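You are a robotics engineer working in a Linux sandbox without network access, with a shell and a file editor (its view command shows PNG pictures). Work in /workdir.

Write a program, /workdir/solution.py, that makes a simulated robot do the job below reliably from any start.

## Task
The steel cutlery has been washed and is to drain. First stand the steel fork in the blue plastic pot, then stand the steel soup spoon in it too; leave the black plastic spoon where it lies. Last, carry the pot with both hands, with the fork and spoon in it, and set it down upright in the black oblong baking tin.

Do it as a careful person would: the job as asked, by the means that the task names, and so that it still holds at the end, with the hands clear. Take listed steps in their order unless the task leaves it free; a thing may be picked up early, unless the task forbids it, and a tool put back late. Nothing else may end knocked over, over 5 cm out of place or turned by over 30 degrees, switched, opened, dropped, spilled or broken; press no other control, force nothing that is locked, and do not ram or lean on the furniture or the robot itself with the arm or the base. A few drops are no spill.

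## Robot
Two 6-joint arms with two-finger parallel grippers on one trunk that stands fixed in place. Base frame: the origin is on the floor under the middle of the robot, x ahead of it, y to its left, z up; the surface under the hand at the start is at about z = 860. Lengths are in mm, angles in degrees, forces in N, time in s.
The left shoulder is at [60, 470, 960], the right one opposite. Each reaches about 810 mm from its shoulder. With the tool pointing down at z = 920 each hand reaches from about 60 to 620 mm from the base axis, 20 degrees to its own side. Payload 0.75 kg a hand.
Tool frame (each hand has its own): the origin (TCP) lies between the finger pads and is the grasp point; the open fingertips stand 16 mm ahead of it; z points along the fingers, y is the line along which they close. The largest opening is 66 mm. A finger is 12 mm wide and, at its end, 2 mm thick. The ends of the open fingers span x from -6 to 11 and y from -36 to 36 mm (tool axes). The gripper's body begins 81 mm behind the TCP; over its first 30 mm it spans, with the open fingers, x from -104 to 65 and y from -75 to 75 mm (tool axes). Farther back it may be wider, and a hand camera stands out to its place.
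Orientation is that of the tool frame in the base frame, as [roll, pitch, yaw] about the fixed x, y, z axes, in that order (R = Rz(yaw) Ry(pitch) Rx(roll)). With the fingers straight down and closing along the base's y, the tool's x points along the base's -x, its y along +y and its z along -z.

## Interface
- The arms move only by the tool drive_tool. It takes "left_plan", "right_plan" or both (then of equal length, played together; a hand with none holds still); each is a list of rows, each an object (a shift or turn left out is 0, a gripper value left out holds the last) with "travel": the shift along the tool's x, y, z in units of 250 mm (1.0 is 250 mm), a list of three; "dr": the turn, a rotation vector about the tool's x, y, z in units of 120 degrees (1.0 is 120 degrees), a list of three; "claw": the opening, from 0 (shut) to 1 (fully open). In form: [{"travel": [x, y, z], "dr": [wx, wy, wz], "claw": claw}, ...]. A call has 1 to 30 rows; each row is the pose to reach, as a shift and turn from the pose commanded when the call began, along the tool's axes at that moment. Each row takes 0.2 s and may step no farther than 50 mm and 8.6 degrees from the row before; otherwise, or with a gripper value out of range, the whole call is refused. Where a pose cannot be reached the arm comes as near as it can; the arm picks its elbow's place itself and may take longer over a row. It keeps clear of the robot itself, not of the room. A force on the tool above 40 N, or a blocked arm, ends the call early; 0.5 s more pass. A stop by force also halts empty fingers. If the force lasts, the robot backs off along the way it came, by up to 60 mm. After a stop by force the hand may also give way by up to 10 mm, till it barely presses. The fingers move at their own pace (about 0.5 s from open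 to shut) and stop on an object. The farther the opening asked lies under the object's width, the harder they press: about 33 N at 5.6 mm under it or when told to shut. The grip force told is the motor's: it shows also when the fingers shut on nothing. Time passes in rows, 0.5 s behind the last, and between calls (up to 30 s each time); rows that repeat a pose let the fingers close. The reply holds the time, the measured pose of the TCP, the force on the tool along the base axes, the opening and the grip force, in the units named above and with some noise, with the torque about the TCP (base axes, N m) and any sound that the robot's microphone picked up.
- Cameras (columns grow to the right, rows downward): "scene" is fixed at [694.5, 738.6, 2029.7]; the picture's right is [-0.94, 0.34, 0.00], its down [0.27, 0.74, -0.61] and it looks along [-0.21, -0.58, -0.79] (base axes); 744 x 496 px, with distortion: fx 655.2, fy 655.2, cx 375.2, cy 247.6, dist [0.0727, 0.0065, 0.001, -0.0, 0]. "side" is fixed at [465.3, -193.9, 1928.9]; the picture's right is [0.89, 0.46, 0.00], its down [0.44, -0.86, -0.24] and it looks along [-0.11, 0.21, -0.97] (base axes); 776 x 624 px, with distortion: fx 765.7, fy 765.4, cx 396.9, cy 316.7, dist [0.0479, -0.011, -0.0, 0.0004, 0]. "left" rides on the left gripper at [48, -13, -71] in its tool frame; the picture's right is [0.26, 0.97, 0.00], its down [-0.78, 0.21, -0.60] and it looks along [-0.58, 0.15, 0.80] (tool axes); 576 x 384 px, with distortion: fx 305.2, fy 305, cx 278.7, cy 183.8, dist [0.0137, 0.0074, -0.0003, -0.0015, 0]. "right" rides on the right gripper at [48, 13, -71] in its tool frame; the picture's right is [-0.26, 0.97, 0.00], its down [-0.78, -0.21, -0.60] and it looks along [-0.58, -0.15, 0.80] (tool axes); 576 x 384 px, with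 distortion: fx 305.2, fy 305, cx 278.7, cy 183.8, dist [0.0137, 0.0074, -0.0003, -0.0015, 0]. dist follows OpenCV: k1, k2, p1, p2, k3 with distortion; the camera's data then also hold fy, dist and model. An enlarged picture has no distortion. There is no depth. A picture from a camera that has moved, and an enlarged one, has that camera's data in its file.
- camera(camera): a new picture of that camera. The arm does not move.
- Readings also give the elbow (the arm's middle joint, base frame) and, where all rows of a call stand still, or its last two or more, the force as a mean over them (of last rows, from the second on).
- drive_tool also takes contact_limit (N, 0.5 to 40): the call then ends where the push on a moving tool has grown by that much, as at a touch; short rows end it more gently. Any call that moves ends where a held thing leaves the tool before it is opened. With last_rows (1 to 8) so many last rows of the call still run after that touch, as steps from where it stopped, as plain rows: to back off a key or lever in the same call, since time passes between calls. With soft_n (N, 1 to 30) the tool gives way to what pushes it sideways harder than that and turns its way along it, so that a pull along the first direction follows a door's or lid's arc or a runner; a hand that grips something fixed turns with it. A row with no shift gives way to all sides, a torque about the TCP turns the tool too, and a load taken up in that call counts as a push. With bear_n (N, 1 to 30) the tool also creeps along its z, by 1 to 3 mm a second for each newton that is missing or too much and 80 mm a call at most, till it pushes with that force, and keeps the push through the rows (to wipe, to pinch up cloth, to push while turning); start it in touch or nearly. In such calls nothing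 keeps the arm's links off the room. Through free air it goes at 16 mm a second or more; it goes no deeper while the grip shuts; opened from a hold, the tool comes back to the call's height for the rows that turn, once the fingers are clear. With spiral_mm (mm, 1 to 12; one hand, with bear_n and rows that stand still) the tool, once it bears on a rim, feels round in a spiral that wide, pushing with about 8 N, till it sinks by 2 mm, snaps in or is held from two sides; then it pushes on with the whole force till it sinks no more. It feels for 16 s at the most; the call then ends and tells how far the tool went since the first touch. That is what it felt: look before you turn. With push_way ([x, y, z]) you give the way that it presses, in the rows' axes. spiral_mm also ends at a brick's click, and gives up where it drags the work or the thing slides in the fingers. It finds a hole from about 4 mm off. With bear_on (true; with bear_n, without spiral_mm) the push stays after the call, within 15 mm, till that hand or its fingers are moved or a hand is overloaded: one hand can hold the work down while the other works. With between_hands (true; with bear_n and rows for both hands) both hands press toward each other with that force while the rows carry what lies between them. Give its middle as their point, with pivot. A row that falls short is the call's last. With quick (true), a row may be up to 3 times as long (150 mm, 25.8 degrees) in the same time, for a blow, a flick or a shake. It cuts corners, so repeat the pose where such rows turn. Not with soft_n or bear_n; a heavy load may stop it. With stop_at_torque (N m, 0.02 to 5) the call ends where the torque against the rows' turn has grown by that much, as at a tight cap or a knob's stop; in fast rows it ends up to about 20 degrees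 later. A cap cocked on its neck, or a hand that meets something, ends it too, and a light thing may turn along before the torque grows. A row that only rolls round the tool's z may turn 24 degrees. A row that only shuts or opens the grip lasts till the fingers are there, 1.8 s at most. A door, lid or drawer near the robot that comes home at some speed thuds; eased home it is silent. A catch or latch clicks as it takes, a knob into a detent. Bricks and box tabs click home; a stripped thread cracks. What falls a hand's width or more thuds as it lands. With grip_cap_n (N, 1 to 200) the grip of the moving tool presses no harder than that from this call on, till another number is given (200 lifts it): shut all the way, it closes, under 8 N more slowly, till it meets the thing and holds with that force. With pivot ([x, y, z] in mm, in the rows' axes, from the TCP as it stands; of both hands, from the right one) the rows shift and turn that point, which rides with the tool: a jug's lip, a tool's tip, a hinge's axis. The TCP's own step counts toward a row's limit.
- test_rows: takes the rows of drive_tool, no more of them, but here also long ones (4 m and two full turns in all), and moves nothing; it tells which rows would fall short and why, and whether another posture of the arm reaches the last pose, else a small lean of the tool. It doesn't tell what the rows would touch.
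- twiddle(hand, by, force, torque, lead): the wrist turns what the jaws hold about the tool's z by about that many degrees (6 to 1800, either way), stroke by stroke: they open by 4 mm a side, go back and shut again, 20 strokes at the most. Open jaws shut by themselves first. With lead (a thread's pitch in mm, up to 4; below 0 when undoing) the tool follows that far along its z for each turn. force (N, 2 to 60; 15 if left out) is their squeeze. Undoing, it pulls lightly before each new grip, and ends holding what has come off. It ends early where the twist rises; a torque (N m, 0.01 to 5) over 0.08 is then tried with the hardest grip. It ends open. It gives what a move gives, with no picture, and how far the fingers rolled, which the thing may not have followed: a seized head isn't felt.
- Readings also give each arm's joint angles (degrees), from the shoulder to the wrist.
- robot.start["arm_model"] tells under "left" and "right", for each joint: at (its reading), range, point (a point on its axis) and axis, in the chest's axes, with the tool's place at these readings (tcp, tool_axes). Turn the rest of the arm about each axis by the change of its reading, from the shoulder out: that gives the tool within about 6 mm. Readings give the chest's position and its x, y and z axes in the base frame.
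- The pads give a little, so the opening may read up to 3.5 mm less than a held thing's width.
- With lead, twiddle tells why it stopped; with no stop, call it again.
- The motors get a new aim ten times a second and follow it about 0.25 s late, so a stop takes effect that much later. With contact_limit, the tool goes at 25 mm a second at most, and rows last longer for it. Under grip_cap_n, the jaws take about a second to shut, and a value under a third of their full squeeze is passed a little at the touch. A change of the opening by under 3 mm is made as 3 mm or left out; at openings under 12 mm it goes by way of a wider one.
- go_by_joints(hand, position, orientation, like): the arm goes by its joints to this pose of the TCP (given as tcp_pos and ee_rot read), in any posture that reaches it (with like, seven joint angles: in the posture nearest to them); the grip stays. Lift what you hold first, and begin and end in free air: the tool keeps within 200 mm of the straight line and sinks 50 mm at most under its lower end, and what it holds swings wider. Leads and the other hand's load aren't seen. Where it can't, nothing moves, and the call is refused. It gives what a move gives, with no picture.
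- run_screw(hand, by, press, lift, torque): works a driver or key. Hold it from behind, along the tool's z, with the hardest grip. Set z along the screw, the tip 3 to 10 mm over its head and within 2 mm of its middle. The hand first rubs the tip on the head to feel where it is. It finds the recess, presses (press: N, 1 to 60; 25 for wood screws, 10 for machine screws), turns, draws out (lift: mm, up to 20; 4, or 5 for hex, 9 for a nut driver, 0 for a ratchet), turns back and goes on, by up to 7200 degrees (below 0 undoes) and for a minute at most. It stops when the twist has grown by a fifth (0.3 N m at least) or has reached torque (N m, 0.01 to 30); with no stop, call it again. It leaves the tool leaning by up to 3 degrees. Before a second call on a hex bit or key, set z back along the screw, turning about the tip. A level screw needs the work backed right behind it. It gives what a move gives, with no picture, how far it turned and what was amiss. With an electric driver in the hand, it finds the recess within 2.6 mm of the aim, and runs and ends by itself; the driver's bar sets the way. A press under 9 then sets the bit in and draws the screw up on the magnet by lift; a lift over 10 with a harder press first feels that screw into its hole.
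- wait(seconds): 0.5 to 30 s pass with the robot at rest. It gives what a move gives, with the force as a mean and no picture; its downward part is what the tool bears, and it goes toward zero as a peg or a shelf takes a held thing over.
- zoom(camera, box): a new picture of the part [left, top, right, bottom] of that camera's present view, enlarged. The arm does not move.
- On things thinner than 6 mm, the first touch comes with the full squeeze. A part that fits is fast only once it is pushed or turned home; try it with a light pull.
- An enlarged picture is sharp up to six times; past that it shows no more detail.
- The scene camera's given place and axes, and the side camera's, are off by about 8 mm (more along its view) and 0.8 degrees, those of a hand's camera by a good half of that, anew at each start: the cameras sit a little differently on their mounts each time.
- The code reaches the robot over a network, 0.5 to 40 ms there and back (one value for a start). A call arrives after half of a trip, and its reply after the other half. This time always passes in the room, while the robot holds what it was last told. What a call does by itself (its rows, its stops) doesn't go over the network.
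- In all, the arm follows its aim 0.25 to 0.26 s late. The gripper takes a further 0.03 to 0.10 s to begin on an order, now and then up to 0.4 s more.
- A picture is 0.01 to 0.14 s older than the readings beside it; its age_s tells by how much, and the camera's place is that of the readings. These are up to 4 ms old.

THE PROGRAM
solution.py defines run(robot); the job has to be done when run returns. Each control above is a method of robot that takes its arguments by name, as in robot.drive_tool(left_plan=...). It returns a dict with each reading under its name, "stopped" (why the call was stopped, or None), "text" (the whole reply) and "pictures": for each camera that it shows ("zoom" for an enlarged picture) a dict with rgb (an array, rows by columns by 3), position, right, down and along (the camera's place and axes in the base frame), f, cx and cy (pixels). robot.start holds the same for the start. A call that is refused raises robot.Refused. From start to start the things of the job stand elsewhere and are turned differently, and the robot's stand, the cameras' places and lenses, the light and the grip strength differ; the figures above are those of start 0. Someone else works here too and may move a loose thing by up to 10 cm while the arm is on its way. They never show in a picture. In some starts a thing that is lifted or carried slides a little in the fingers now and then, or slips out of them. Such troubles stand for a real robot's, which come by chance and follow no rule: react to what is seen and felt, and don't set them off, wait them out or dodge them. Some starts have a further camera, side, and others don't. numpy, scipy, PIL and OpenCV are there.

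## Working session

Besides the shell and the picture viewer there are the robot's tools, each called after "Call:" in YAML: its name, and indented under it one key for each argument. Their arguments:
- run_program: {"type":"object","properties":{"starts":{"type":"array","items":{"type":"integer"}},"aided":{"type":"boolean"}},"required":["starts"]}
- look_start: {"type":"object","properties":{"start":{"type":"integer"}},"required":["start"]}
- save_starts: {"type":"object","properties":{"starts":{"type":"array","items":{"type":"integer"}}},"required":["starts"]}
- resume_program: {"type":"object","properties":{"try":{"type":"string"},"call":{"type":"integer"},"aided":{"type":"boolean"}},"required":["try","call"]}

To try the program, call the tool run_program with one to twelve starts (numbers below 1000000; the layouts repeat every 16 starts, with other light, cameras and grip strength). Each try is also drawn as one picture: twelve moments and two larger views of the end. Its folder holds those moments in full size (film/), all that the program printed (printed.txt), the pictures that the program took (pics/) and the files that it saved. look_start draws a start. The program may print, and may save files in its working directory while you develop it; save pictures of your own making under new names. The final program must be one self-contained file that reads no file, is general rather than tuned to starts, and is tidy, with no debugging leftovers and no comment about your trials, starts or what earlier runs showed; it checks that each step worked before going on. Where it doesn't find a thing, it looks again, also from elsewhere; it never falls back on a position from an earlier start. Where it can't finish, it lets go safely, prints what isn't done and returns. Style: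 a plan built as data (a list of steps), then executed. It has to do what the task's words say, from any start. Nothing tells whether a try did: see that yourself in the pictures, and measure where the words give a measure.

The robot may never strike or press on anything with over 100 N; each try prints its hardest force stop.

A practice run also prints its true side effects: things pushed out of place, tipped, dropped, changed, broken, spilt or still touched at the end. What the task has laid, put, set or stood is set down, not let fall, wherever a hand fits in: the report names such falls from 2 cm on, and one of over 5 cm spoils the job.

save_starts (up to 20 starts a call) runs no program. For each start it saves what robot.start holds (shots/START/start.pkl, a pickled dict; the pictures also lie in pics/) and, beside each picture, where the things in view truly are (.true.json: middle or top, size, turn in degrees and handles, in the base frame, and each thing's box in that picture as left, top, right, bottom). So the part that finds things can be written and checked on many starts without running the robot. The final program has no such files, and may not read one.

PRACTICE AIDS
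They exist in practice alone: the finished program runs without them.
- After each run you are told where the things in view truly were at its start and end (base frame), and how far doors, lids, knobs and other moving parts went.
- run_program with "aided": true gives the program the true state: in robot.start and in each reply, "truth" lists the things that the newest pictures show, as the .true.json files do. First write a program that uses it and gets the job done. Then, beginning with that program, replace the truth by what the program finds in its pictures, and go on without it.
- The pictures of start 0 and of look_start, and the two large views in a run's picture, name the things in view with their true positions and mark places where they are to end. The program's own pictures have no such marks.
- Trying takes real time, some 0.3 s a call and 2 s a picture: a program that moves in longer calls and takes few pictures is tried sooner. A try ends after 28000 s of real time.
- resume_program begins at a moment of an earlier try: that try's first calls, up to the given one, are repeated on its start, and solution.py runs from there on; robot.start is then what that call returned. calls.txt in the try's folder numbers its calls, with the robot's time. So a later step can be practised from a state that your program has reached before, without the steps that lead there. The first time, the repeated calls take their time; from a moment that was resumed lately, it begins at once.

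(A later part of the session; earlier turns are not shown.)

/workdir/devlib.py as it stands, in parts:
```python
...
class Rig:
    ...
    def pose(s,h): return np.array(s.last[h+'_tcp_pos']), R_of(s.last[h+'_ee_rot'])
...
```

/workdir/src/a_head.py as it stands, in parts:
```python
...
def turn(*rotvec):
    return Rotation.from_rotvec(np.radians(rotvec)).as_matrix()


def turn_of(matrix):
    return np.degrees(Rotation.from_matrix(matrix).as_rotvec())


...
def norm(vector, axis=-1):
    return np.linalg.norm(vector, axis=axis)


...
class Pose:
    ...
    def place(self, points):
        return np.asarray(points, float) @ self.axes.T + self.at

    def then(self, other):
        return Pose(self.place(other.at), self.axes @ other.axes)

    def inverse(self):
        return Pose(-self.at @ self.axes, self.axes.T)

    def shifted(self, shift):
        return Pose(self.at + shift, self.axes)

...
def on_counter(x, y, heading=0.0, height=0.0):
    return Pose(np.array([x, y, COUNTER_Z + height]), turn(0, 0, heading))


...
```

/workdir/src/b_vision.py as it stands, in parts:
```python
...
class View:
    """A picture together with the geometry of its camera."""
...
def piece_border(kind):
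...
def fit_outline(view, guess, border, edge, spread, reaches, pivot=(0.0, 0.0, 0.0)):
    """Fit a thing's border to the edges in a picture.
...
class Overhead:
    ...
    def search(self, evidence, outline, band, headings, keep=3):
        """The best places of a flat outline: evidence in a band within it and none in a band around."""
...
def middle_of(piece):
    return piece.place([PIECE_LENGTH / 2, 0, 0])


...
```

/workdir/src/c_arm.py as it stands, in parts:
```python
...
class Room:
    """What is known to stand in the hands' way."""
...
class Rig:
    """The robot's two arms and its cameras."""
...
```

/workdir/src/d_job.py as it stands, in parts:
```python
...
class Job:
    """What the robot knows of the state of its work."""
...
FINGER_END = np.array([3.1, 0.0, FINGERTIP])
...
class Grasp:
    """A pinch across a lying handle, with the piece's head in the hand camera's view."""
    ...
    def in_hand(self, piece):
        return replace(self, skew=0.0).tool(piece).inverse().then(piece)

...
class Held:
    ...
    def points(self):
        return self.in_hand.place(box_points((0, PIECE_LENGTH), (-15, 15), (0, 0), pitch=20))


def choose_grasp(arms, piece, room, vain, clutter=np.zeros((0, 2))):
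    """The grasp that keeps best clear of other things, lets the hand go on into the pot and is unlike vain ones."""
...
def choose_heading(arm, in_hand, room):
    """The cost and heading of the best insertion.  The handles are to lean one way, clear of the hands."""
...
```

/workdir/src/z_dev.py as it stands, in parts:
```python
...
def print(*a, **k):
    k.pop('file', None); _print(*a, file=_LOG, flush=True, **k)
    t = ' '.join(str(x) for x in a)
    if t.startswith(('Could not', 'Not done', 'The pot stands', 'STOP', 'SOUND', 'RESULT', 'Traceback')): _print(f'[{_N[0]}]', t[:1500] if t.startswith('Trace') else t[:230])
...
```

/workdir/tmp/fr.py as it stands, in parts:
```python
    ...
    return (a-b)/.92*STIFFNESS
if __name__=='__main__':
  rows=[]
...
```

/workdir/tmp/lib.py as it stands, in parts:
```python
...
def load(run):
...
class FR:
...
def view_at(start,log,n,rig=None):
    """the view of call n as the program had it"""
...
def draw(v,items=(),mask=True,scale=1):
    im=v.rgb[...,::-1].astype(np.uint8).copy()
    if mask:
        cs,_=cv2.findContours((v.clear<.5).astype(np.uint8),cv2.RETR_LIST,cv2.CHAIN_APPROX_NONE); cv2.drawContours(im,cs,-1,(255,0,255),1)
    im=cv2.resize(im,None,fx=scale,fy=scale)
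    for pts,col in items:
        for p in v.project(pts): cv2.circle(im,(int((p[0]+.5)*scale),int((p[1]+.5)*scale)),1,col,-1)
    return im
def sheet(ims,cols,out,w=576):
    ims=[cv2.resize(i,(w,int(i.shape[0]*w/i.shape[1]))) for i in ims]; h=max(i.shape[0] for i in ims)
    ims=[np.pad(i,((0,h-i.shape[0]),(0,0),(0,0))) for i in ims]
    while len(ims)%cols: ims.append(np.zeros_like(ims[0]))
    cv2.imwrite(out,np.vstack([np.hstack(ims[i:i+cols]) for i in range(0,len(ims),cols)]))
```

View /workdir/tmp/a.png

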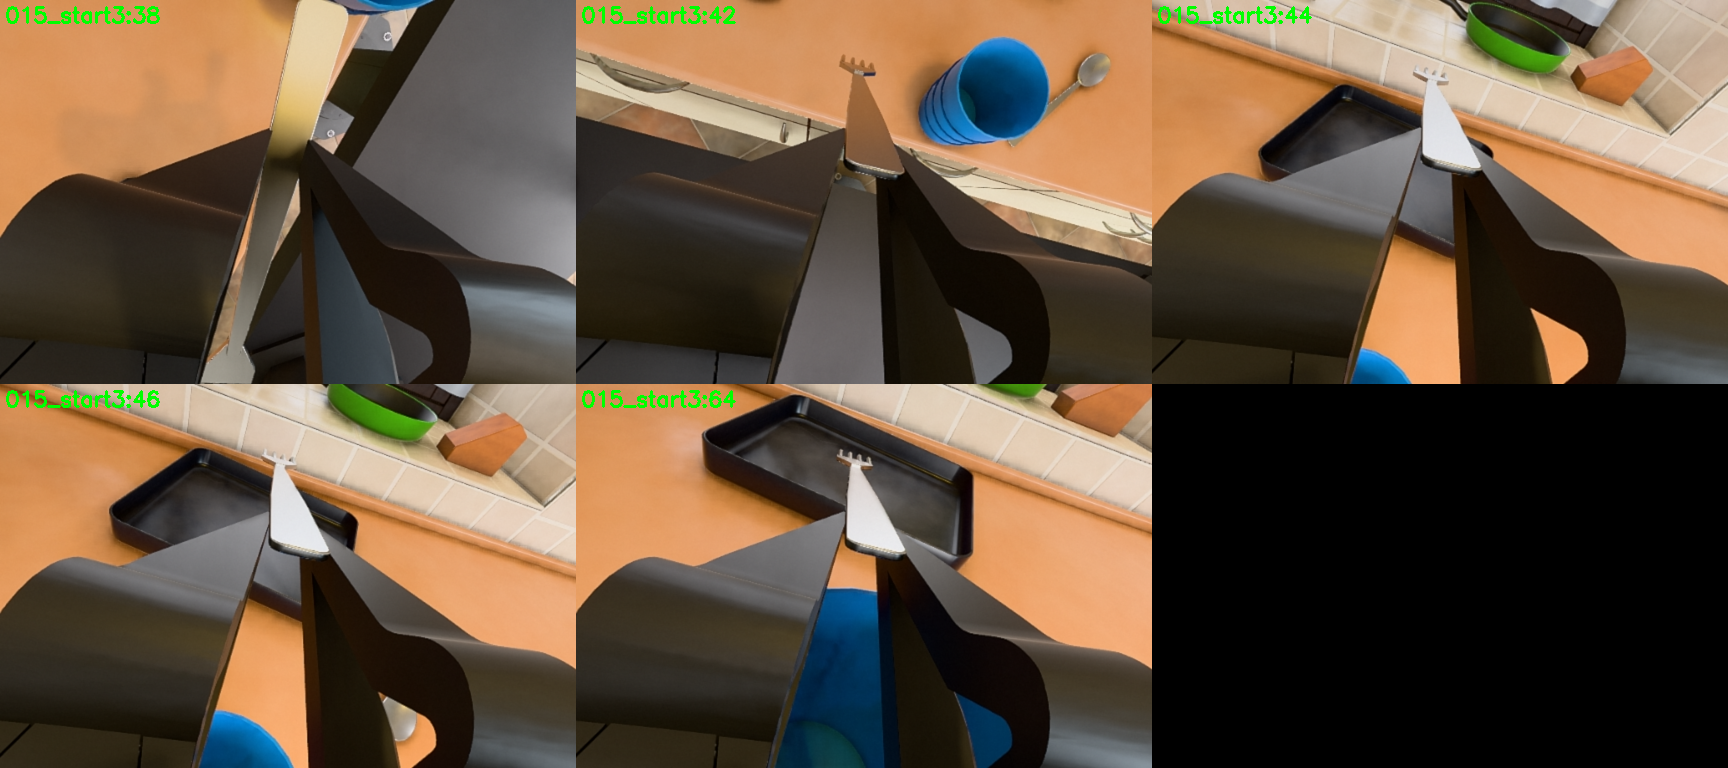

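```bash
cd /workdir && ls runs && cat > tmp/ih.py <<'E'
import sys,re; sys.path.insert(0,'/workdir/tmp')
from lib import *
data=[]
for d in sorted(glob.glob('runs/01[1-5]_*')):
    run=os.path.basename(d)
    if not os.path.exists(d+'/log.pkl') or run[:3] in('013','014'): continue
    try: start,log=load(run)
    except Exception as e: print(run,'skip',e); continue
    g=None;kind=None
    for l in open(d+'/trace.txt'):
        m=re.search(r'Grasp\((\w+) s(\d+) a(-?\d+)',l)
        if m: g=(m.group(1),int(m.group(2)),int(m.group(3)))
        m=re.match(r'== stand the (\w+)',l)
        if m: kind=m.group(1)
        m=re.search(r'\[(\d+)\] best_of look_at_load (.*?) \[',l)
        if m:
            n=int(m.group(1)); v,rig=view_at(start,log,n); arm=rig.arms[g[0]]
            ih=Grasp(arm,g[1],g[2]).in_hand(on_counter(0,0))
            data.append(dict(run=run,n=n,kind=kind,pic=dict(rgb=v.rgb.astype(np.uint8)),eye=v.eye,axes=v.axes,focal=v.focal,middle=v.middle,dist=v.dist,clear=v.clear>.5,pose=(arm.pose.at,arm.pose.axes),ih=(ih.at,ih.axes),g=g,old=m.group(2),gap=arm.gap))
pickle.dump(data,open('tmp/ih.pkl','wb')); print(len(data))
start,log=load('015_start3'); print(Rig(FR(start)).arms['left'].limits)
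E
python3 tmp/ih.py; cat tmp/tp.py
```

```text
002_start0
003_start0
004_start0
005_start0
006_start0
006_start1
006_start2
007_start0
008_start2
008_start4
009_start0
009_start2
010_start0
010_start2
011_start1
011_start3
011_start4
011_start5
011_start6
011_start7
011_start8
011_start9
012_start3
012_start4
012_start5
012_start7
013_start7
014_start7
015_start10
015_start11
015_start12
015_start13
015_start3
015_start6
180
[[-175.  175.]
 [-104.   70.]
 [   2.  178.]
 [-175.  175.]
 [-105.  126.]
 [-175.  175.]]
import sys,pickle,json,time; sys.path.insert(0,'.')
exec(''.join(open(f'src/{n}.py').read() for n in ('a_head','b_vision','c_arm','d_job')))
np.set_printoptions(precision=0,suppress=True,linewidth=170)
def truths(s):
    t={}
    for c in ['scene','side','left','right']:
        for th in json.load(open(f'shots/{s}/pics/000_{c}.true.json'))['things']: t[th['name']]=th
    return t
class R: pass
for s in range(16):
    r=R(); r.start=pickle.load(open(f'shots/{s}/start.pkl','rb')); t=truths(s); job=Job(r); rig=job.rig
    room=job.room=Room(on_counter(*t['cutlery pot']['centre'][:2]),on_counter(*t['pie tin']['centre'][:2],t['pie tin']['yaw']))
    o=f'{s} '
    for arm in rig.arms.values():
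        arm.aim=arm.inverse(mirrored_pose(arm,*PARK,-67.))
    for k,n in (('fork','fork'),('spoon','soup spoon')):
        piece=on_counter(*t[n]['centre'][:2],t[n]['yaw'],5).then(Pose(np.array([-95.,0,0]))); t0=time.time()
        g=choose_grasp(rig.arms.values(),piece,room,[]); t1=time.time()-t0; ih=g.in_hand(piece); c,h=choose_heading(g.arm,ih,room); arm=g.arm
        cl=room.clearance(swept(g.approach(piece),hand_points(36))).min()
        c1,_=rig.route(arm,arm.aim,arm.inverse(g.approach(piece)[0]),room)
        up=g.tool(piece); up=next(p for p in [up.shifted(UP*(z-up.at[2])) for z in range(1060,870,-15)] if arm.leeway([p])>3 and arm.stretch(p)<588); ins=insertion(ih,room.pot,h,len(room.standing))
        job.held=Held(k,arm,piece,ih); arm.gap=11.5
        v=rig.hand_view(arm,r.start['pictures'][arm.hand]).without([arm.pose.then(ih).place(part) for part in PIECE_PARTS[k]],4)
        t0=time.time(); L=pot_lookout(job,v,ins[0],h); t2=time.time()-t0
        marks=room.pot.place(np.vstack([ring(POT_RADIUS + 28.0, POT_HEIGHT, 48), POT_BODY[::4]]))
        seen=sample(v.clear,v.project(arm.pose.then(L.inverse()).place(marks))[None]).mean()
        c2,p=rig.route(arm,arm.inverse(up),arm.inverse(L),room,[job.held.points()])
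        o+=f'| {k} {arm.hand[0]} s{g.along:.0f} a{g.pitch:.0f} k{g.skew:.0f} sl{g.slant} cl{cl:.0f} H{h} c{c:.1f} rt {c1:.0f} {c2:.0f} L{(L.at-ins[0].at)@turn(0,0,h)} dip{norm(turn_of(L.axes@ins[0].axes.T)):.0f} seen{seen:.2f} {t1:.1f}s {t2:.1f}s '
        room.standing[k]=h; job.held=None; arm.gap=66
    t0=time.time(); H=choose_headings(rig,room); c,spot=choose_spot(H,room.pot,room.tin)
    o+=f"| {list(H.values())} tw{spot.heading:.0f} c{c:.1f} spot {room.tin.inverse().place(spot.at)[:2]} str {[round(a.stretch(cradle(spot,h).shifted(LIFT*UP))) for a,h in H.items()]} {time.time()-t0:.1f}s"
    print(o)
```

```bash
cd /workdir && cat > tmp/ih2.py <<'E'
import sys,re; sys.path.insert(0,'/workdir/tmp')
from lib import *
data=pickle.load(open('tmp/ih.pkl','rb'))
def mk(d):
    v=View(dict(rgb=d['pic']['rgb'],position=d['eye'],right=d['axes'][0],down=d['axes'][1],along=d['axes'][2],f=d['focal'][0],fy=d['focal'][1],cx=d['middle'][0],cy=d['middle'][1],dist=d['dist'])); v.clear=d['clear'].astype(np.float32)
    return v,Pose(*d['pose']),Pose(*d['ih'])
def any_edge(inside,outside): return 1.5*norm(inside-outside)
def swung(ih,a,slide):
    return Pose(FINGER_END-[0,0,4],turn(0,-a,0)).then(ih.shifted(-(FINGER_END-[0,0,4]))).then(Pose(np.array([slide,0,0.])))
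if __name__=='__main__':
    ims=[]
    for d in data:
        v,tool,ih=mk(d); pinch=ih.inverse().place(FINGER_END)*[1,0,0]
        out=[]
        for e in (steel_edge,any_edge):
            fits=[fit_outline(v,tool.then(swung(ih,0,s)),piece_border(d['kind']),e,(8,1,1,3,5,2),(5,3,2,1.5),pinch) for s in (0,-12,12)]
            f=max(fits,key=lambda f:f.support**3*f.seen); out.append(f)
        if min(f.support for f in out)<0.75:
            print(d['run'],d['n'],d['kind'],d['g'],' '.join(f'{f.seen:.2f}/{f.support:.2f}/{f.contrast:.2f}' for f in out))
            im=draw(v,[(f.pose.place(f.points[f.clear&(f.edges>0)]),(0,255,0)),(f.pose.place(f.points[f.clear&(f.edges==0)]),(0,0,255))]); cv2.putText(im,f"{d['run']}:{d['n']} {f.support:.2f}",(5,22),0,.7,(0,255,0),2); ims.append(im)
    sheet(ims[:24],4,'tmp/a.png',480)
E
python3 tmp/ih2.py
```

```text
011_start3 149 spoon ('right', 42, 0) 0.37/0.74/0.81 0.47/0.98/2.05
011_start3 157 spoon ('right', 42, 0) 0.58/0.49/0.80 0.61/0.69/1.37
011_start3 159 spoon ('right', 42, 0) 0.54/0.41/0.54 0.61/0.64/0.95
011_start3 161 spoon ('right', 42, 0) 0.61/0.53/0.61 0.61/0.65/1.37
011_start6 47 fork ('left', 42, 10) 0.50/0.72/0.64 0.52/0.84/1.82
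011_start6 67 fork ('left', 42, 10) 0.58/0.63/0.63 0.53/0.86/1.57
011_start7 37 fork ('left', 35, 30) 0.35/0.89/1.21 0.46/0.73/1.58
011_start7 39 fork ('left', 35, 30) 0.45/0.71/0.73 0.44/0.87/2.04
011_start7 41 fork ('left', 35, 30) 0.41/0.75/0.93 0.42/1.00/2.16
011_start8 39 fork ('left', 42, 0) 0.51/0.68/0.51 0.58/0.97/2.25
011_start8 131 spoon ('right', 42, -10) 0.52/0.37/0.44 0.52/0.97/1.82
011_start8 135 spoon ('right', 42, -10) 0.46/0.74/0.99 0.51/0.90/1.84
011_start9 241 spoon ('right', 42, -10) 0.46/0.54/0.50 0.56/0.61/1.06
011_start9 244 spoon ('right', 42, -10) 0.43/0.66/0.65 0.38/0.95/1.69
012_start3 150 spoon ('right', 56, 0) 0.30/0.69/0.96 0.30/0.85/1.76
012_start3 225 spoon ('left', 42, 10) 0.48/0.73/0.97 0.50/0.94/2.32
012_start3 228 spoon ('left', 42, 10) 0.51/0.30/0.22 0.51/0.94/2.31
012_start3 231 spoon ('left', 42, 10) 0.48/0.52/0.44 0.48/0.97/2.36
012_start3 247 spoon ('left', 42, 10) 0.52/0.69/0.68 0.51/0.96/2.17
012_start7 42 fork ('left', 35, 30) 0.44/0.69/0.64 0.45/0.92/2.17
015_start10 132 spoon ('right', 42, -10) 0.45/0.74/1.01 0.49/0.88/1.50
015_start12 40 fork ('left', 42, 10) 0.57/0.67/0.65 0.57/0.90/2.18
015_start12 42 fork ('left', 42, 10) 0.63/0.53/0.41 0.64/0.65/1.42
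015_start12 44 fork ('left', 42, 10) 0.57/0.67/0.49 0.70/0.71/1.52
015_start12 60 fork ('left', 42, 10) 0.58/0.68/0.73 0.58/0.91/1.82
015_start3 42 fork ('left', 42, -10) 0.45/0.00/0.00 0.32/0.20/0.17
015_start3 44 fork ('left', 42, -10) 0.45/0.26/0.39 0.40/0.33/0.43
015_start3 46 fork ('left', 42, -10) 0.53/0.20/0.32 0.44/0.31/0.37
015_start3 64 fork ('left', 42, -10) 0.42/0.19/0.26 0.30/0.42/0.57
```

View /workdir/tmp/a.png

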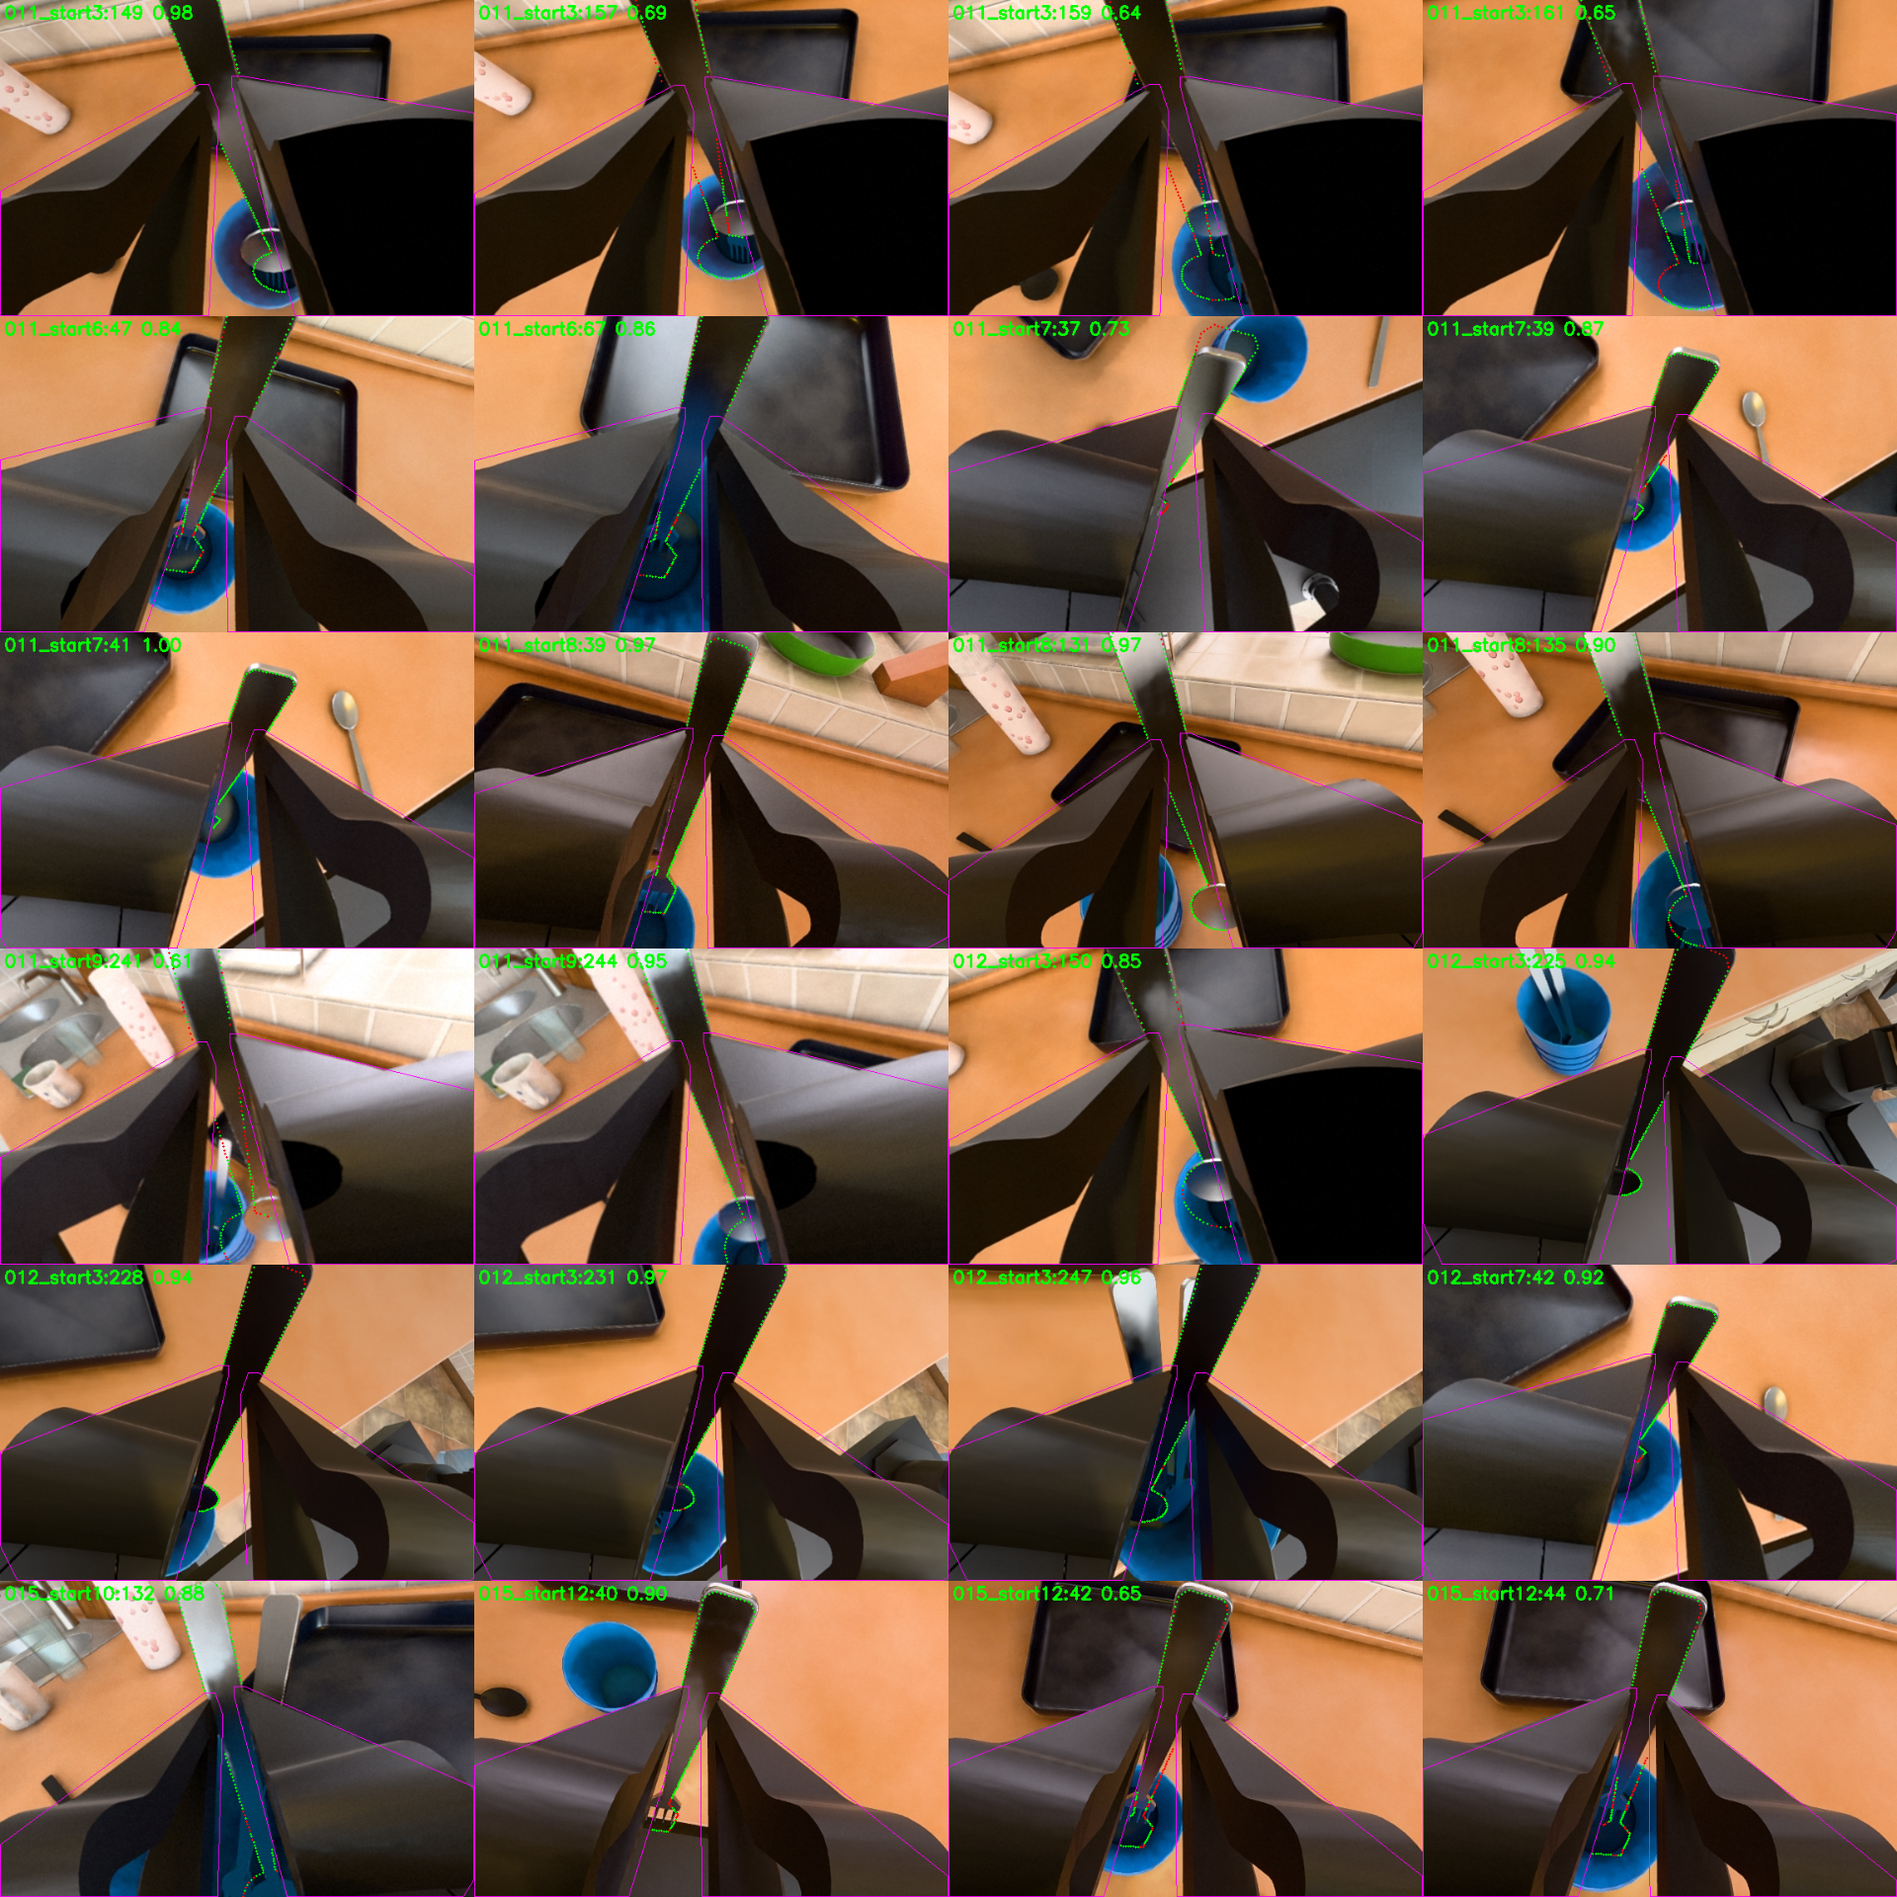

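```bash
cd /workdir && cat > tmp/ih3.py <<'E'
import sys,re; sys.path.insert(0,'/workdir/tmp')
from ih2 import *
def fits_at(v,tool,ih,kind,swings,slides=(0,-12,12)):
    pinch=ih.inverse().place(FINGER_END)*[1,0,0]; out=[]
    for a,s in product(swings,slides):
        g=tool.then(ih).then(Pose(pinch,turn(0,a,0))).then(Pose(np.array([s,0,0.])-pinch))
        out.append(fit_outline(v,g,piece_border(kind),any_edge,(6,.5,1,2,5,.7),(4,2.5,1.5),pinch))
    return out
def desc(f,tool,ih):
    r=tool.then(ih).inverse().then(f.pose); p=f.pose.inverse().then(tool).place(FINGER_END)
    return f"{f.seen:.2f}/{f.support:.2f}/{f.contrast:.2f} sw{turn_of(r.axes)} pin{p}"
ims=[]
for d in data:
    v,tool,ih=mk(d); t0=time.time()
    f0=max(fits_at(v,tool,ih,d['kind'],(0,)),key=lambda f:f.support)
    if f0.support<0.86:
        fs=[f for f in fits_at(v,tool,ih,d['kind'],[a for a in range(-24,133,12) if abs(a)>15]) if f.seen>.2]
        f1=max(fs,key=lambda f:f.support)
        print(d['run'],d['n'],d['kind'],desc(f0,tool,ih),'|',desc(f1,tool,ih),f'{time.time()-t0:.1f}s')
        f=f1 if f1.support>f0.support else f0
        im=draw(v,[(f.pose.place(f.points[f.clear&(f.edges>0)]),(0,255,0)),(f.pose.place(f.points[f.clear&(f.edges==0)]),(0,0,255))]); cv2.putText(im,f"{d['run']}:{d['n']} {f.support:.2f}",(5,22),0,.7,(0,255,0),2); ims.append(im)
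sheet(ims[-12:],4,'tmp/a.png',480)
E
python3 tmp/ih3.py
cat > tmp/tp2.py <<'E'
import sys; sys.path.insert(0,'/workdir/tmp')
from lib import *
def truths(s):
    t={}
    for c in ['scene','side','left','right']:
        for th in json.load(open(f'shots/{s}/pics/000_{c}.true.json'))['things']: t[th['name']]=th
    return t
for s in range(16):
    r=FR(pickle.load(open(f'shots/{s}/start.pkl','rb'))); t=truths(s); job=Job(r); rig=job.rig
    room=Room(on_counter(*t['cutlery pot']['centre'][:2]),on_counter(*t['pie tin']['centre'][:2],t['pie tin']['yaw']))
    o=f'{s:2d} '
    for k,n in (('fork','fork'),('spoon','soup spoon')):
        piece=on_counter(*t[n]['centre'][:2],t[n]['yaw'],5).then(Pose(np.array([-95.,0,0])))
        g=choose_grasp(rig.arms.values(),piece,room,[]); ih=g.in_hand(piece); pinch=ih.inverse().place(FINGER_END)*[1,0,0]
        o+=f'| {g.arm.hand[0]} a{g.pitch:3d} '
        for a in (0,20,40,60,75,90,110):
            c,h=choose_heading(g.arm,ih.then(Pose(pinch,turn(0,a,0))).then(Pose(-pinch)),room); o+=f'{h}:{c:.0f} '.rjust(9)
        room.standing[k]=choose_heading(g.arm,ih,room)[1]
    print(o)
E
python3 tmp/tp2.py
```

```text
011_start3 155 spoon 0.38/0.84/1.50 sw[ 1.2 -1.1  2.3] pin[62.9 -0.7 -4.5] | 0.41/0.73/1.13 sw[ 2.8 17.6 -2.3] pin[59.4  0.1 -2.9] 0.7s
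011_start3 157 spoon 0.53/0.63/1.19 sw[ 0.8 -1.9 -0.6] pin[29.3  0.6 -5.2] | 0.20/0.87/1.18 sw[ -0.7 132.4  -0.6] pin[46.5  1.   3.8] 0.8s
011_start3 159 spoon 0.53/0.58/0.92 sw[ 0.2 -1.  -0.3] pin[44.6  1.5 -5. ] | 0.43/0.95/2.23 sw[ 2.7 14.9  0.2] pin[57.6 -0.2 -3. ] 0.8s
011_start3 161 spoon 0.51/0.71/1.39 sw[-0.9 -3.2 -1.2] pin[53.6  1.8 -7. ] | 0.52/0.89/1.31 sw[ 2.4 31.1 -2.4] pin[38.1  1.1 -3.2] 0.7s
011_start6 47 fork 0.55/0.86/1.84 sw[-0.8  1.7 -0.9] pin[58.8 -0.3 -5.1] | 0.33/0.88/0.41 sw[ 0.1 48.4  0.3] pin[46.1 -0.2 -4.1] 0.8s
011_start6 49 fork 0.56/0.83/1.72 sw[ 0.4  0.1 -1.2] pin[57.3 -0.4 -5.3] | 0.40/0.99/0.54 sw[ 0.2 48.8 -0.1] pin[31.8 -0.  -4.8] 0.8s
011_start6 67 fork 0.55/0.84/1.51 sw[ 0.5  0.7 -1. ] pin[55.2 -0.3 -4.6] | 0.36/0.91/0.53 sw[ 2.2 47.9 -0.5] pin[37.8 -0.4 -4. ] 0.8s
011_start7 37 fork 0.40/0.80/1.69 sw[-1.4  0.3  0.5] pin[37.2  0.  -1.5] | 0.35/0.65/1.42 sw[-2.1 -8.1 -0.8] pin[35.7  0.1 -2.1] 0.6s
011_start9 241 spoon 0.50/0.59/1.00 sw[ 2.5 -0.  -0.7] pin[28.8  0.2 -1.9] | 0.28/0.92/0.46 sw[ 1.2 73.1 -0.9] pin[33.5 -0.  -1.9] 0.8s
011_start9 246 spoon 0.43/0.84/1.80 sw[2.3 2.1 0.6] pin[59.6 -0.7 -2.1] | 0.41/0.77/1.61 sw[ 3.7 19.4 -2.1] pin[61.9  0.7 -3. ] 0.8s
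012_start3 150 spoon 0.30/0.58/1.14 sw[-1.  -0.1  0.2] pin[77.3  0.5 -5.3] | 0.47/0.87/1.76 sw[ 3.3 19.4 -1.8] pin[37.9  0.5 -0.9] 0.7s
012_start4 125 spoon 0.54/0.86/1.65 sw[-0.1 -2.4 -0.4] pin[29.6  0.5 -2.3] | 0.20/0.87/1.44 sw[  0.1 133.6  -0. ] pin[31.7  0.6  2.6] 0.7s
012_start7 120 spoon 0.48/0.85/1.89 sw[ 1.4 -1.9 -0.4] pin[26.2  0.2 -2. ] | 0.42/0.99/2.23 sw[ 1.5 -6.8  0.7] pin[43.1  0.  -3.6] 0.8s
015_start11 40 fork 0.65/0.85/2.01 sw[-0.5 -2.   0.3] pin[31.1 -1.4 -2.6] | 0.28/0.73/0.41 sw[ 1.2 60.8  1.2] pin[61.2 -1.  -1.8] 0.7s
015_start11 115 spoon 0.41/0.84/1.71 sw[ 0.1 -3.6  0.7] pin[66.3 -0.4 -4.5] | 0.66/0.88/1.52 sw[ 6.1 22.2 -5.1] pin[40.3  1.4 -0. ] 0.8s
015_start12 38 fork 0.59/0.76/1.63 sw[-1.1  3.5 -0.3] pin[44.2 -0.2 -3.2] | 0.57/0.60/1.08 sw[-0.8 14.5  1.4] pin[37.2 -0.9 -3.5] 0.6s
015_start12 42 fork 0.53/0.66/1.47 sw[-1.2 -3.   0.1] pin[60.9 -0.  -5.1] | 0.35/0.66/0.93 sw[ -2.  128.3  -0.1] pin[58.8  0.2  4.7] 0.7s
015_start12 44 fork 0.64/0.67/1.52 sw[-0.4 -2.8  0.3] pin[43.9 -0.4 -4.5] | 0.35/1.00/0.48 sw[-0.6 46.9  0.3] pin[45.9  0.  -4.3] 0.8s
015_start12 60 fork 0.54/0.86/1.61 sw[-0.7  1.4  0.1] pin[59.9 -0.2 -3.6] | 0.25/0.78/1.30 sw[ -1.5 137.4   0.1] pin[42.4 -0.3  3.7] 0.8s
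015_start12 132 spoon 0.58/0.80/1.77 sw[ 1.8 -3.8  0.4] pin[28.6 -0.1 -2.7] | 0.38/0.78/1.14 sw[  0.4 106.8   0.6] pin[33.6 -0.3  2.2] 0.8s
015_start3 42 fork 0.45/0.10/0.08 sw[-0.1  7.7 -0.5] pin[54.9  0.6 -2.3] | 0.68/0.95/1.67 sw[-2.6 94.   3.2] pin[35.9 -0.   4.8] 0.7s
015_start3 44 fork 0.43/0.29/0.46 sw[ 0.1 -1.7 -0.1] pin[33.6 -0.7 -4.6] | 0.25/1.00/2.50 sw[ 1.5 69.2 -1.1] pin[62.2 -0.1 -4.6] 0.7s
015_start3 46 fork 0.43/0.26/0.16 sw[0.5 0.2 0.8] pin[32.9  0.6 -4.2] | 0.23/1.00/2.50 sw[ 1.6 69.2 -1.1] pin[62.6 -0.1 -4.8] 0.7s
015_start3 64 fork 0.40/0.38/0.45 sw[-0.2 -6.2 -0.6] pin[31.6  0.6 -2.3] | 0.27/0.86/2.03 sw[-5.1 67.9  3.6] pin[63.2  0.2 -3.6] 0.7s
 0 | l a 10      0:0    -30:1 None:inf None:inf None:inf     90:6     75:4 | r a  0     45:2     45:9 None:inf None:inf None:inf None:inf    -90:8 
 1 | l a  0      0:0      0:0    -15:1 None:inf None:inf     90:6     90:4 | l a 20      0:0    -30:4 None:inf     90:8     90:4     75:3     75:3 
 2 | l a 10      0:0    -30:2 None:inf None:inf None:inf     90:7     90:4 | r a  0     45:2     45:8 None:inf None:inf None:inf None:inf    -90:8 
 3 | l a-10    -15:2    -30:1    -45:5 None:inf None:inf None:inf     90:9 | r a  0      0:1     15:1     45:6 None:inf   -90:10    -90:4    -75:2 
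 4 | l a 10    -15:1    -45:4 None:inf None:inf None:inf    90:10     90:4 | r a 10     30:2     45:7 None:inf None:inf None:inf    -90:6    -90:3 
 5 | l a 40      0:0      0:2     75:4     60:2     45:2     45:2     45:2 | r a  0     60:3 None:inf None:inf None:inf None:inf None:inf    -90:8 
 6 | l a  0      0:0    -15:1    -30:6 None:inf None:inf None:inf     90:5 | r a  0     45:2 None:inf None:inf None:inf None:inf None:inf    -90:9 
 7 | l a 20    -15:1    -30:6 None:inf None:inf     90:8     90:4     75:3 | r a  0     30:2     45:7 None:inf None:inf None:inf None:inf    -90:6 
 8 | l a  0      0:0    -15:1    -30:6 None:inf None:inf None:inf     90:5 | r a  0     45:2 None:inf None:inf None:inf None:inf None:inf    -90:9 
 9 | l a 10      0:0      0:1    -30:6 None:inf    90:10     90:5     75:3 | r a-10     45:3 None:inf None:inf None:inf None:inf None:inf None:inf 
10 | l a 10      0:0      0:0    -15:4 None:inf     90:7     90:4     75:3 | r a-10     45:6 None:inf None:inf None:inf None:inf None:inf None:inf 
11 | l a 10      0:0      0:0    -15:1     60:7     75:4     60:3     45:2 | r a  0     45:2     60:9 None:inf None:inf None:inf None:inf    -90:6 
12 | l a 10      0:0      0:0      0:1     75:8     90:5     75:4     75:3 | l a 10      0:0      0:0      0:2     90:6     90:4     75:3     75:3 
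13 | l a 10      0:0    -30:1 None:inf None:inf None:inf     90:5     75:3 | r a  0     30:1     45:7 None:inf None:inf None:inf None:inf    -90:6 
14 | l a 10      0:0    -30:2 None:inf None:inf None:inf     90:6     75:3 | r a  0     30:2     45:7 None:inf None:inf None:inf None:inf    -90:7 
15 | l a  0    -30:1    -45:5 None:inf None:inf None:inf None:inf None:inf | l a  0    -45:1    -45:8 None:inf None:inf None:inf None:inf    90:10 
```

View /workdir/tmp/a.png

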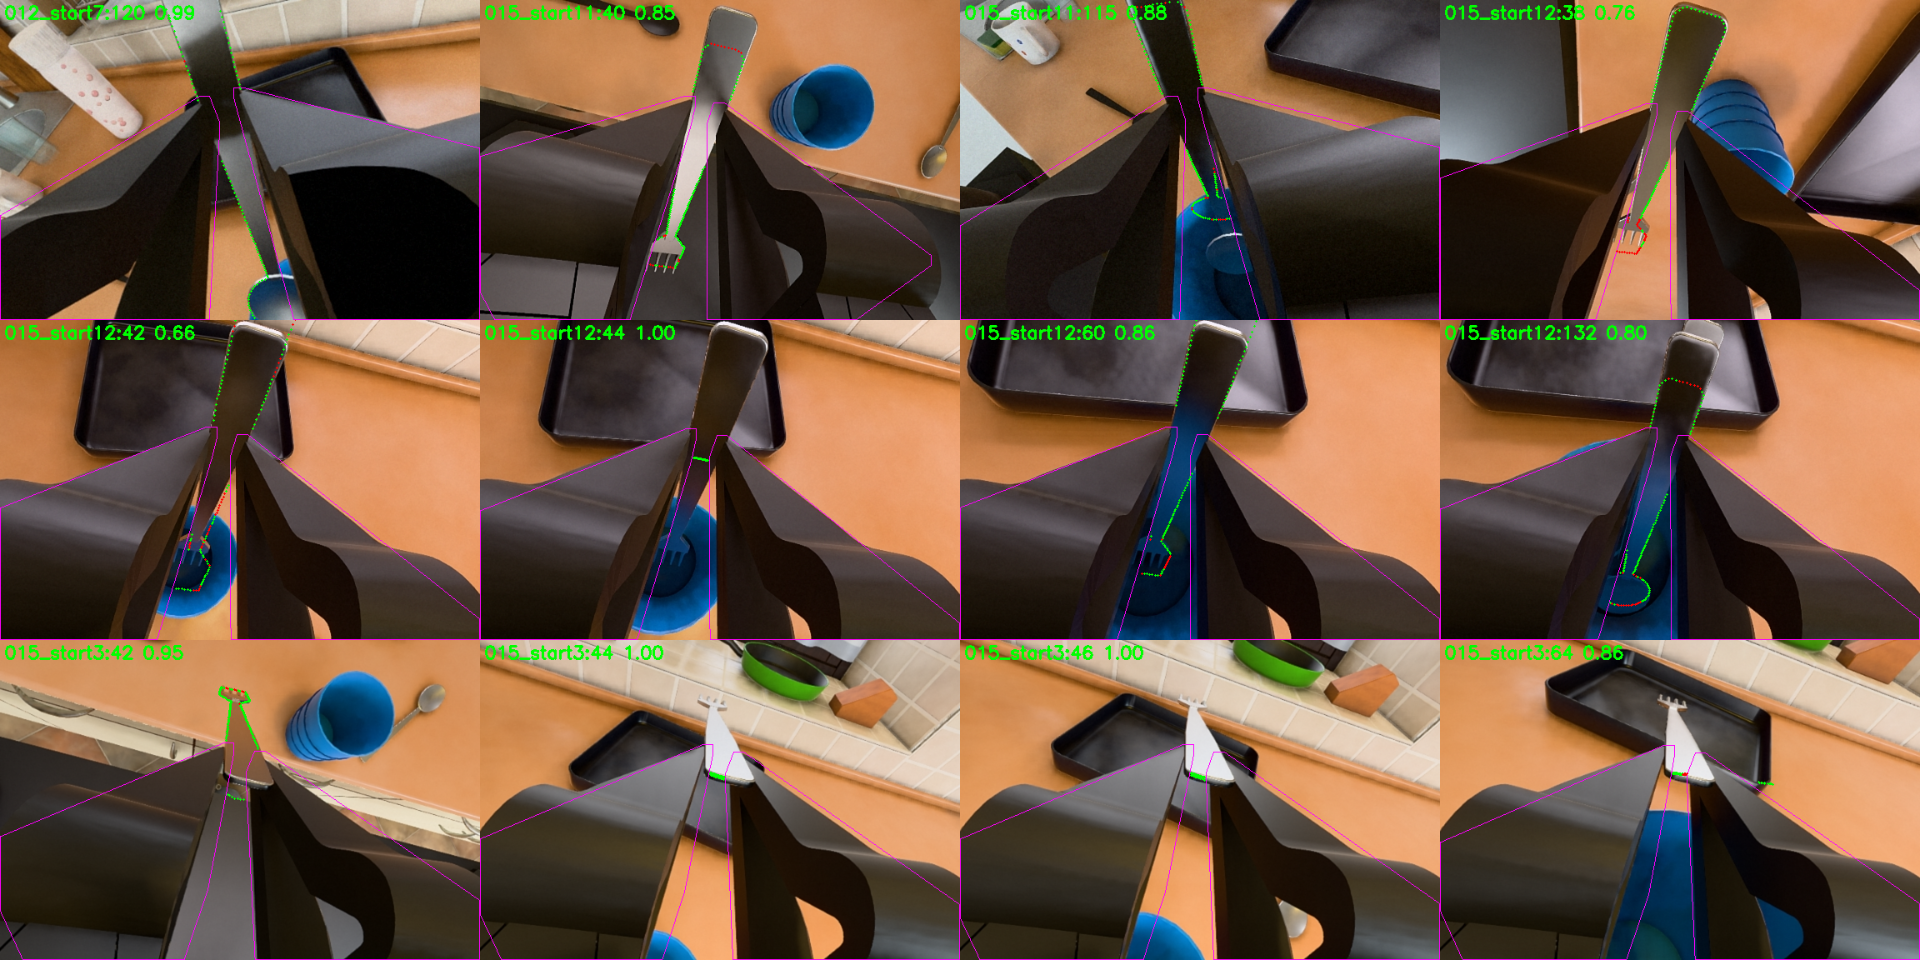

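```bash
cd /workdir && cat > tmp/ih4.py <<'E'
import sys,re; sys.path.insert(0,'/workdir/tmp')
from ih2 import *
last=None;cache={}
for d in data:
    if d['run'] not in cache: cache={d['run']:pickle.load(open(f"runs/{d['run']}/log.pkl",'rb'))}
    start,log=cache[d['run']]; r=log[d['n']-1][2]
    t=[x for x in r.get('truth',[]) if x['name']==('fork' if d['kind']=='fork' else 'soup spoon')]
    v,tool,ih=mk(d); p=tool.then(ih); e=np.degrees(np.arcsin(-p.axes[2,0]))
    if not t: d['true']=None; continue
    t=t[0]; d['true']=t['tilt']-p.tilt
    if last!=(d['run'],d['kind'],d['g']): print(); print(d['run'],d['kind'],d['g'],end=' ')
    last=(d['run'],d['kind'],d['g'])
    print(f"[{d['n']}] {t['tilt']-p.tilt:.0f}/{t['centre'][2]-middle_of(p)[2]:.0f} g{d['gap']}",end=' ')
pickle.dump(data,open('tmp/ih.pkl','wb'))
E
python3 tmp/ih4.py
```

```text
011_start1 fork ('left', 42, -10) [50] 1/-4 g11.6 [54] 6/-2 g11.3 [56] 7/1 g11.3 [58] 8/2 g11.3 [72] 7/4 g11.3 
011_start1 spoon ('right', 42, -10) [155] 3/-1 g11.3 [159] 2/-6 g11.6 [161] 1/-4 g11.6 [163] 2/-2 g11.6 [170] 0/1 g11.6 
011_start3 fork ('left', 42, 0) [47] 1/-2 g11.6 [51] -4/-12 g11.4 [53] -4/-10 g11.4 [55] -4/-10 g11.4 [61] -4/-9 g11.4 
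011_start3 spoon ('right', 42, 0) [108] 1/-2 g11.6 [111] -5/-6 g11.6 [113] -4/-5 g11.6 [119] 3/-4 g11.6 [121] -1/-4 g11.4 [123] -1/-4 g11.4 [125] -1/-4 g11.4 [131] 2/-5 g11.4 [133] -1/-5 g11.4 [139] 3/-7 g11.3 [141] 2/-1 g11.1 [147] 4/-7 g11.1 [149] 4/2 g10.9 [155] 8/-11 g10.8 [157] 13/5 g10.4 [159] 13/6 g10.4 [161] 13/2 g10.4 
011_start4 fork ('left', 42, 10) [34] 1/-4 g11.5 [37] 5/-1 g11.5 [39] 6/1 g11.5 [41] 6/1 g11.5 [54] 5/3 g11.5 
011_start6 fork ('left', 42, 10) [42] 4/-6 g11.6 [45] 9/-10 g11.6 [47] 9/-3 g11.6 [49] 9/-3 g11.6 [67] 8/-2 g11.6 
011_start7 fork ('left', 35, 30) [35] 1/-3 g12.2 [37] -0/-3 g12.2 [39] -1/-0 g12.2 [41] -0/0 g12.2 [58] -1/1 g12.2 
011_start7 spoon ('right', 42, 0) [104] 1/-1 g11.6 [107] -7/-2 g11.6 [109] -6/-1 g11.6 [111] -6/1 g11.6 [117] -5/6 g11.6 
011_start8 fork ('left', 42, 0) [35] 0/-4 g11.7 [37] -1/-9 g11.7 [39] 3/-6 g11.7 [41] 3/-5 g11.7 [60] 2/-1 g11.7 
011_start8 spoon ('right', 42, -10) [109] 1/-2 g11.4 [112] -3/1 g11.4 [119] -2/-6 g11.4 [122] 2/-3 g11.4 [128] -7/-12 g11.4 [131] 11/2 g11.4 [133] 10/-0 g11.4 [135] 11/-0 g11.4 [149] 6/4 g11.2 
011_start9 fork ('left', 42, 10) [169] 180/-0 g11.9 [171] 124/-2 g11.9 [173] 34/-3 g11.9 [175] 32/-3 g11.9 [187] 35/-3 g11.9 
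011_start9 spoon ('right', 42, -10) [237] 3/-8 g11.9 [241] 12/-2 g11.5 [244] 12/0 g11.5 [246] 12/-2 g11.5 [260] 9/-1 g11.5 
012_start3 fork ('left', 42, -10) [39] 2/-0 g11.4 [43] -8/-7 g11.4 [45] -6/-14 g11.4 [48] -7/-14 g11.4 [65] -5/-10 g11.2 
012_start3 spoon ('right', 56, 0) [145] 3/-6 g10.7 [148] 8/-10 g10.3 [150] 8/-4 g10.3 [152] 8/-3 g10.3 [170] -1/4 g10.1 
012_start3 spoon ('left', 42, 10) [222] 60/-103 g11.9 [225] -6/-162 g11.9 [228] -6/-163 g11.9 [231] -6/-113 g11.9 [247] -9/-15 g11.9 
012_start4 fork ('left', 42, 10) [34] 1/-5 g11.5 [37] 1/-1 g11.5 [39] 1/-0 g11.5 [41] 2/1 g11.5 [60] 2/4 g11.5 
012_start4 spoon ('right', 42, 10) [104] 1/-2 g11.5 [107] -4/-0 g11.5 [109] -2/1 g11.2 [111] -2/3 g11.2 [125] -7/4 g11.2 
012_start5 fork ('left', 28, 40) [34] 1/-1 g12.9 [37] -1/-6 g12.9 [39] -2/-6 g12.9 [41] -2/-7 g12.9 [57] -4/-8 g12.9 
012_start5 spoon ('right', 42, -10) [105] 1/-3 g11.5 [107] -2/-5 g11.5 [109] -1/-3 g11.5 [111] -1/-2 g11.5 [127] -1/-1 g11.5 
012_start7 fork ('left', 35, 30) [36] 1/-3 g12.2 [38] -2/-4 g12.2 [40] -2/-2 g12.2 [42] -1/-2 g12.2 [56] -2/-2 g12.2 
012_start7 spoon ('right', 42, 0) [101] 1/-1 g11.6 [104] -8/-2 g11.6 [106] -8/-4 g11.6 [108] -7/-3 g11.6 [115] 7/0 g11.6 [118] -8/-1 g11.6 [120] -7/-3 g11.6 [122] -6/-1 g11.6 [142] -6/6 g11.6 
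015_start10 fork ('left', 42, 10) [35] 1/-3 g11.8 [37] 1/-2 g11.8 [39] 0/1 g11.8 [41] 0/-1 g11.8 [55] -2/-3 g11.8 
015_start10 spoon ('right', 42, -10) [102] 1/-2 g11.5 [104] -1/-9 g11.5 [106] -1/-8 g11.5 [108] 0/-6 g11.5 [132] -5/6 g11.5 
015_start11 fork ('left', 42, 10) [37] 1/-4 g11.7 [40] -6/-1 g11.7 [42] -2/1 g11.4 [44] -1/3 g11.4 [64] -1/6 g11.4 
015_start11 spoon ('right', 42, 0) [109] 1/-5 g11.4 [111] 1/-5 g11.4 [113] 4/-1 g11.4 [115] 5/1 g11.1 [127] 4/0 g11.1 
015_start12 fork ('left', 42, 10) [38] 6/-9 g11.6 [40] 6/-4 g11.6 [42] 6/-2 g11.6 [44] 6/-2 g11.6 [60] 5/-2 g11.6 
015_start12 spoon ('left', 42, 10) [107] 1/-2 g11.8 [109] -1/-4 g11.8 [111] -1/-4 g11.8 [113] -1/-4 g11.8 [132] -7/-1 g11.8 
015_start13 fork ('left', 42, 10) [38] 1/-4 g11.7 [41] -2/-0 g11.7 [43] -5/-6 g11.7 [45] -4/-7 g11.7 [50] -8/-8 g11.7 
015_start13 spoon ('right', 42, 0) [98] 1/-0 g11.8 [102] -1/-4 g11.8 [104] -1/-2 g11.8 [106] -1/-0 g11.8 [124] -0/3 g11.8 
015_start3 fork ('left', 42, -10) [38] 1/1 g11.6 [42] 88/-38 g12.2 [44] 84/21 g12.2 [46] 85/21 g12.2 [64] 85/23 g12.2 
015_start6 fork ('left', 42, 10) [82] 178/-3 g11.6 [85] 92/-3 g11.6 [88] 33/-1 g11.6 [90] 33/-1 g11.6 [107] 36/-1 g11.6 
015_start6 spoon ('right', 42, 0) [153] 1/-3 g11.6 [156] 3/-6 g11.6 [159] 3/-3 g11.6 [161] 3/-2 g11.6 [182] -1/-0 g11.6 
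```

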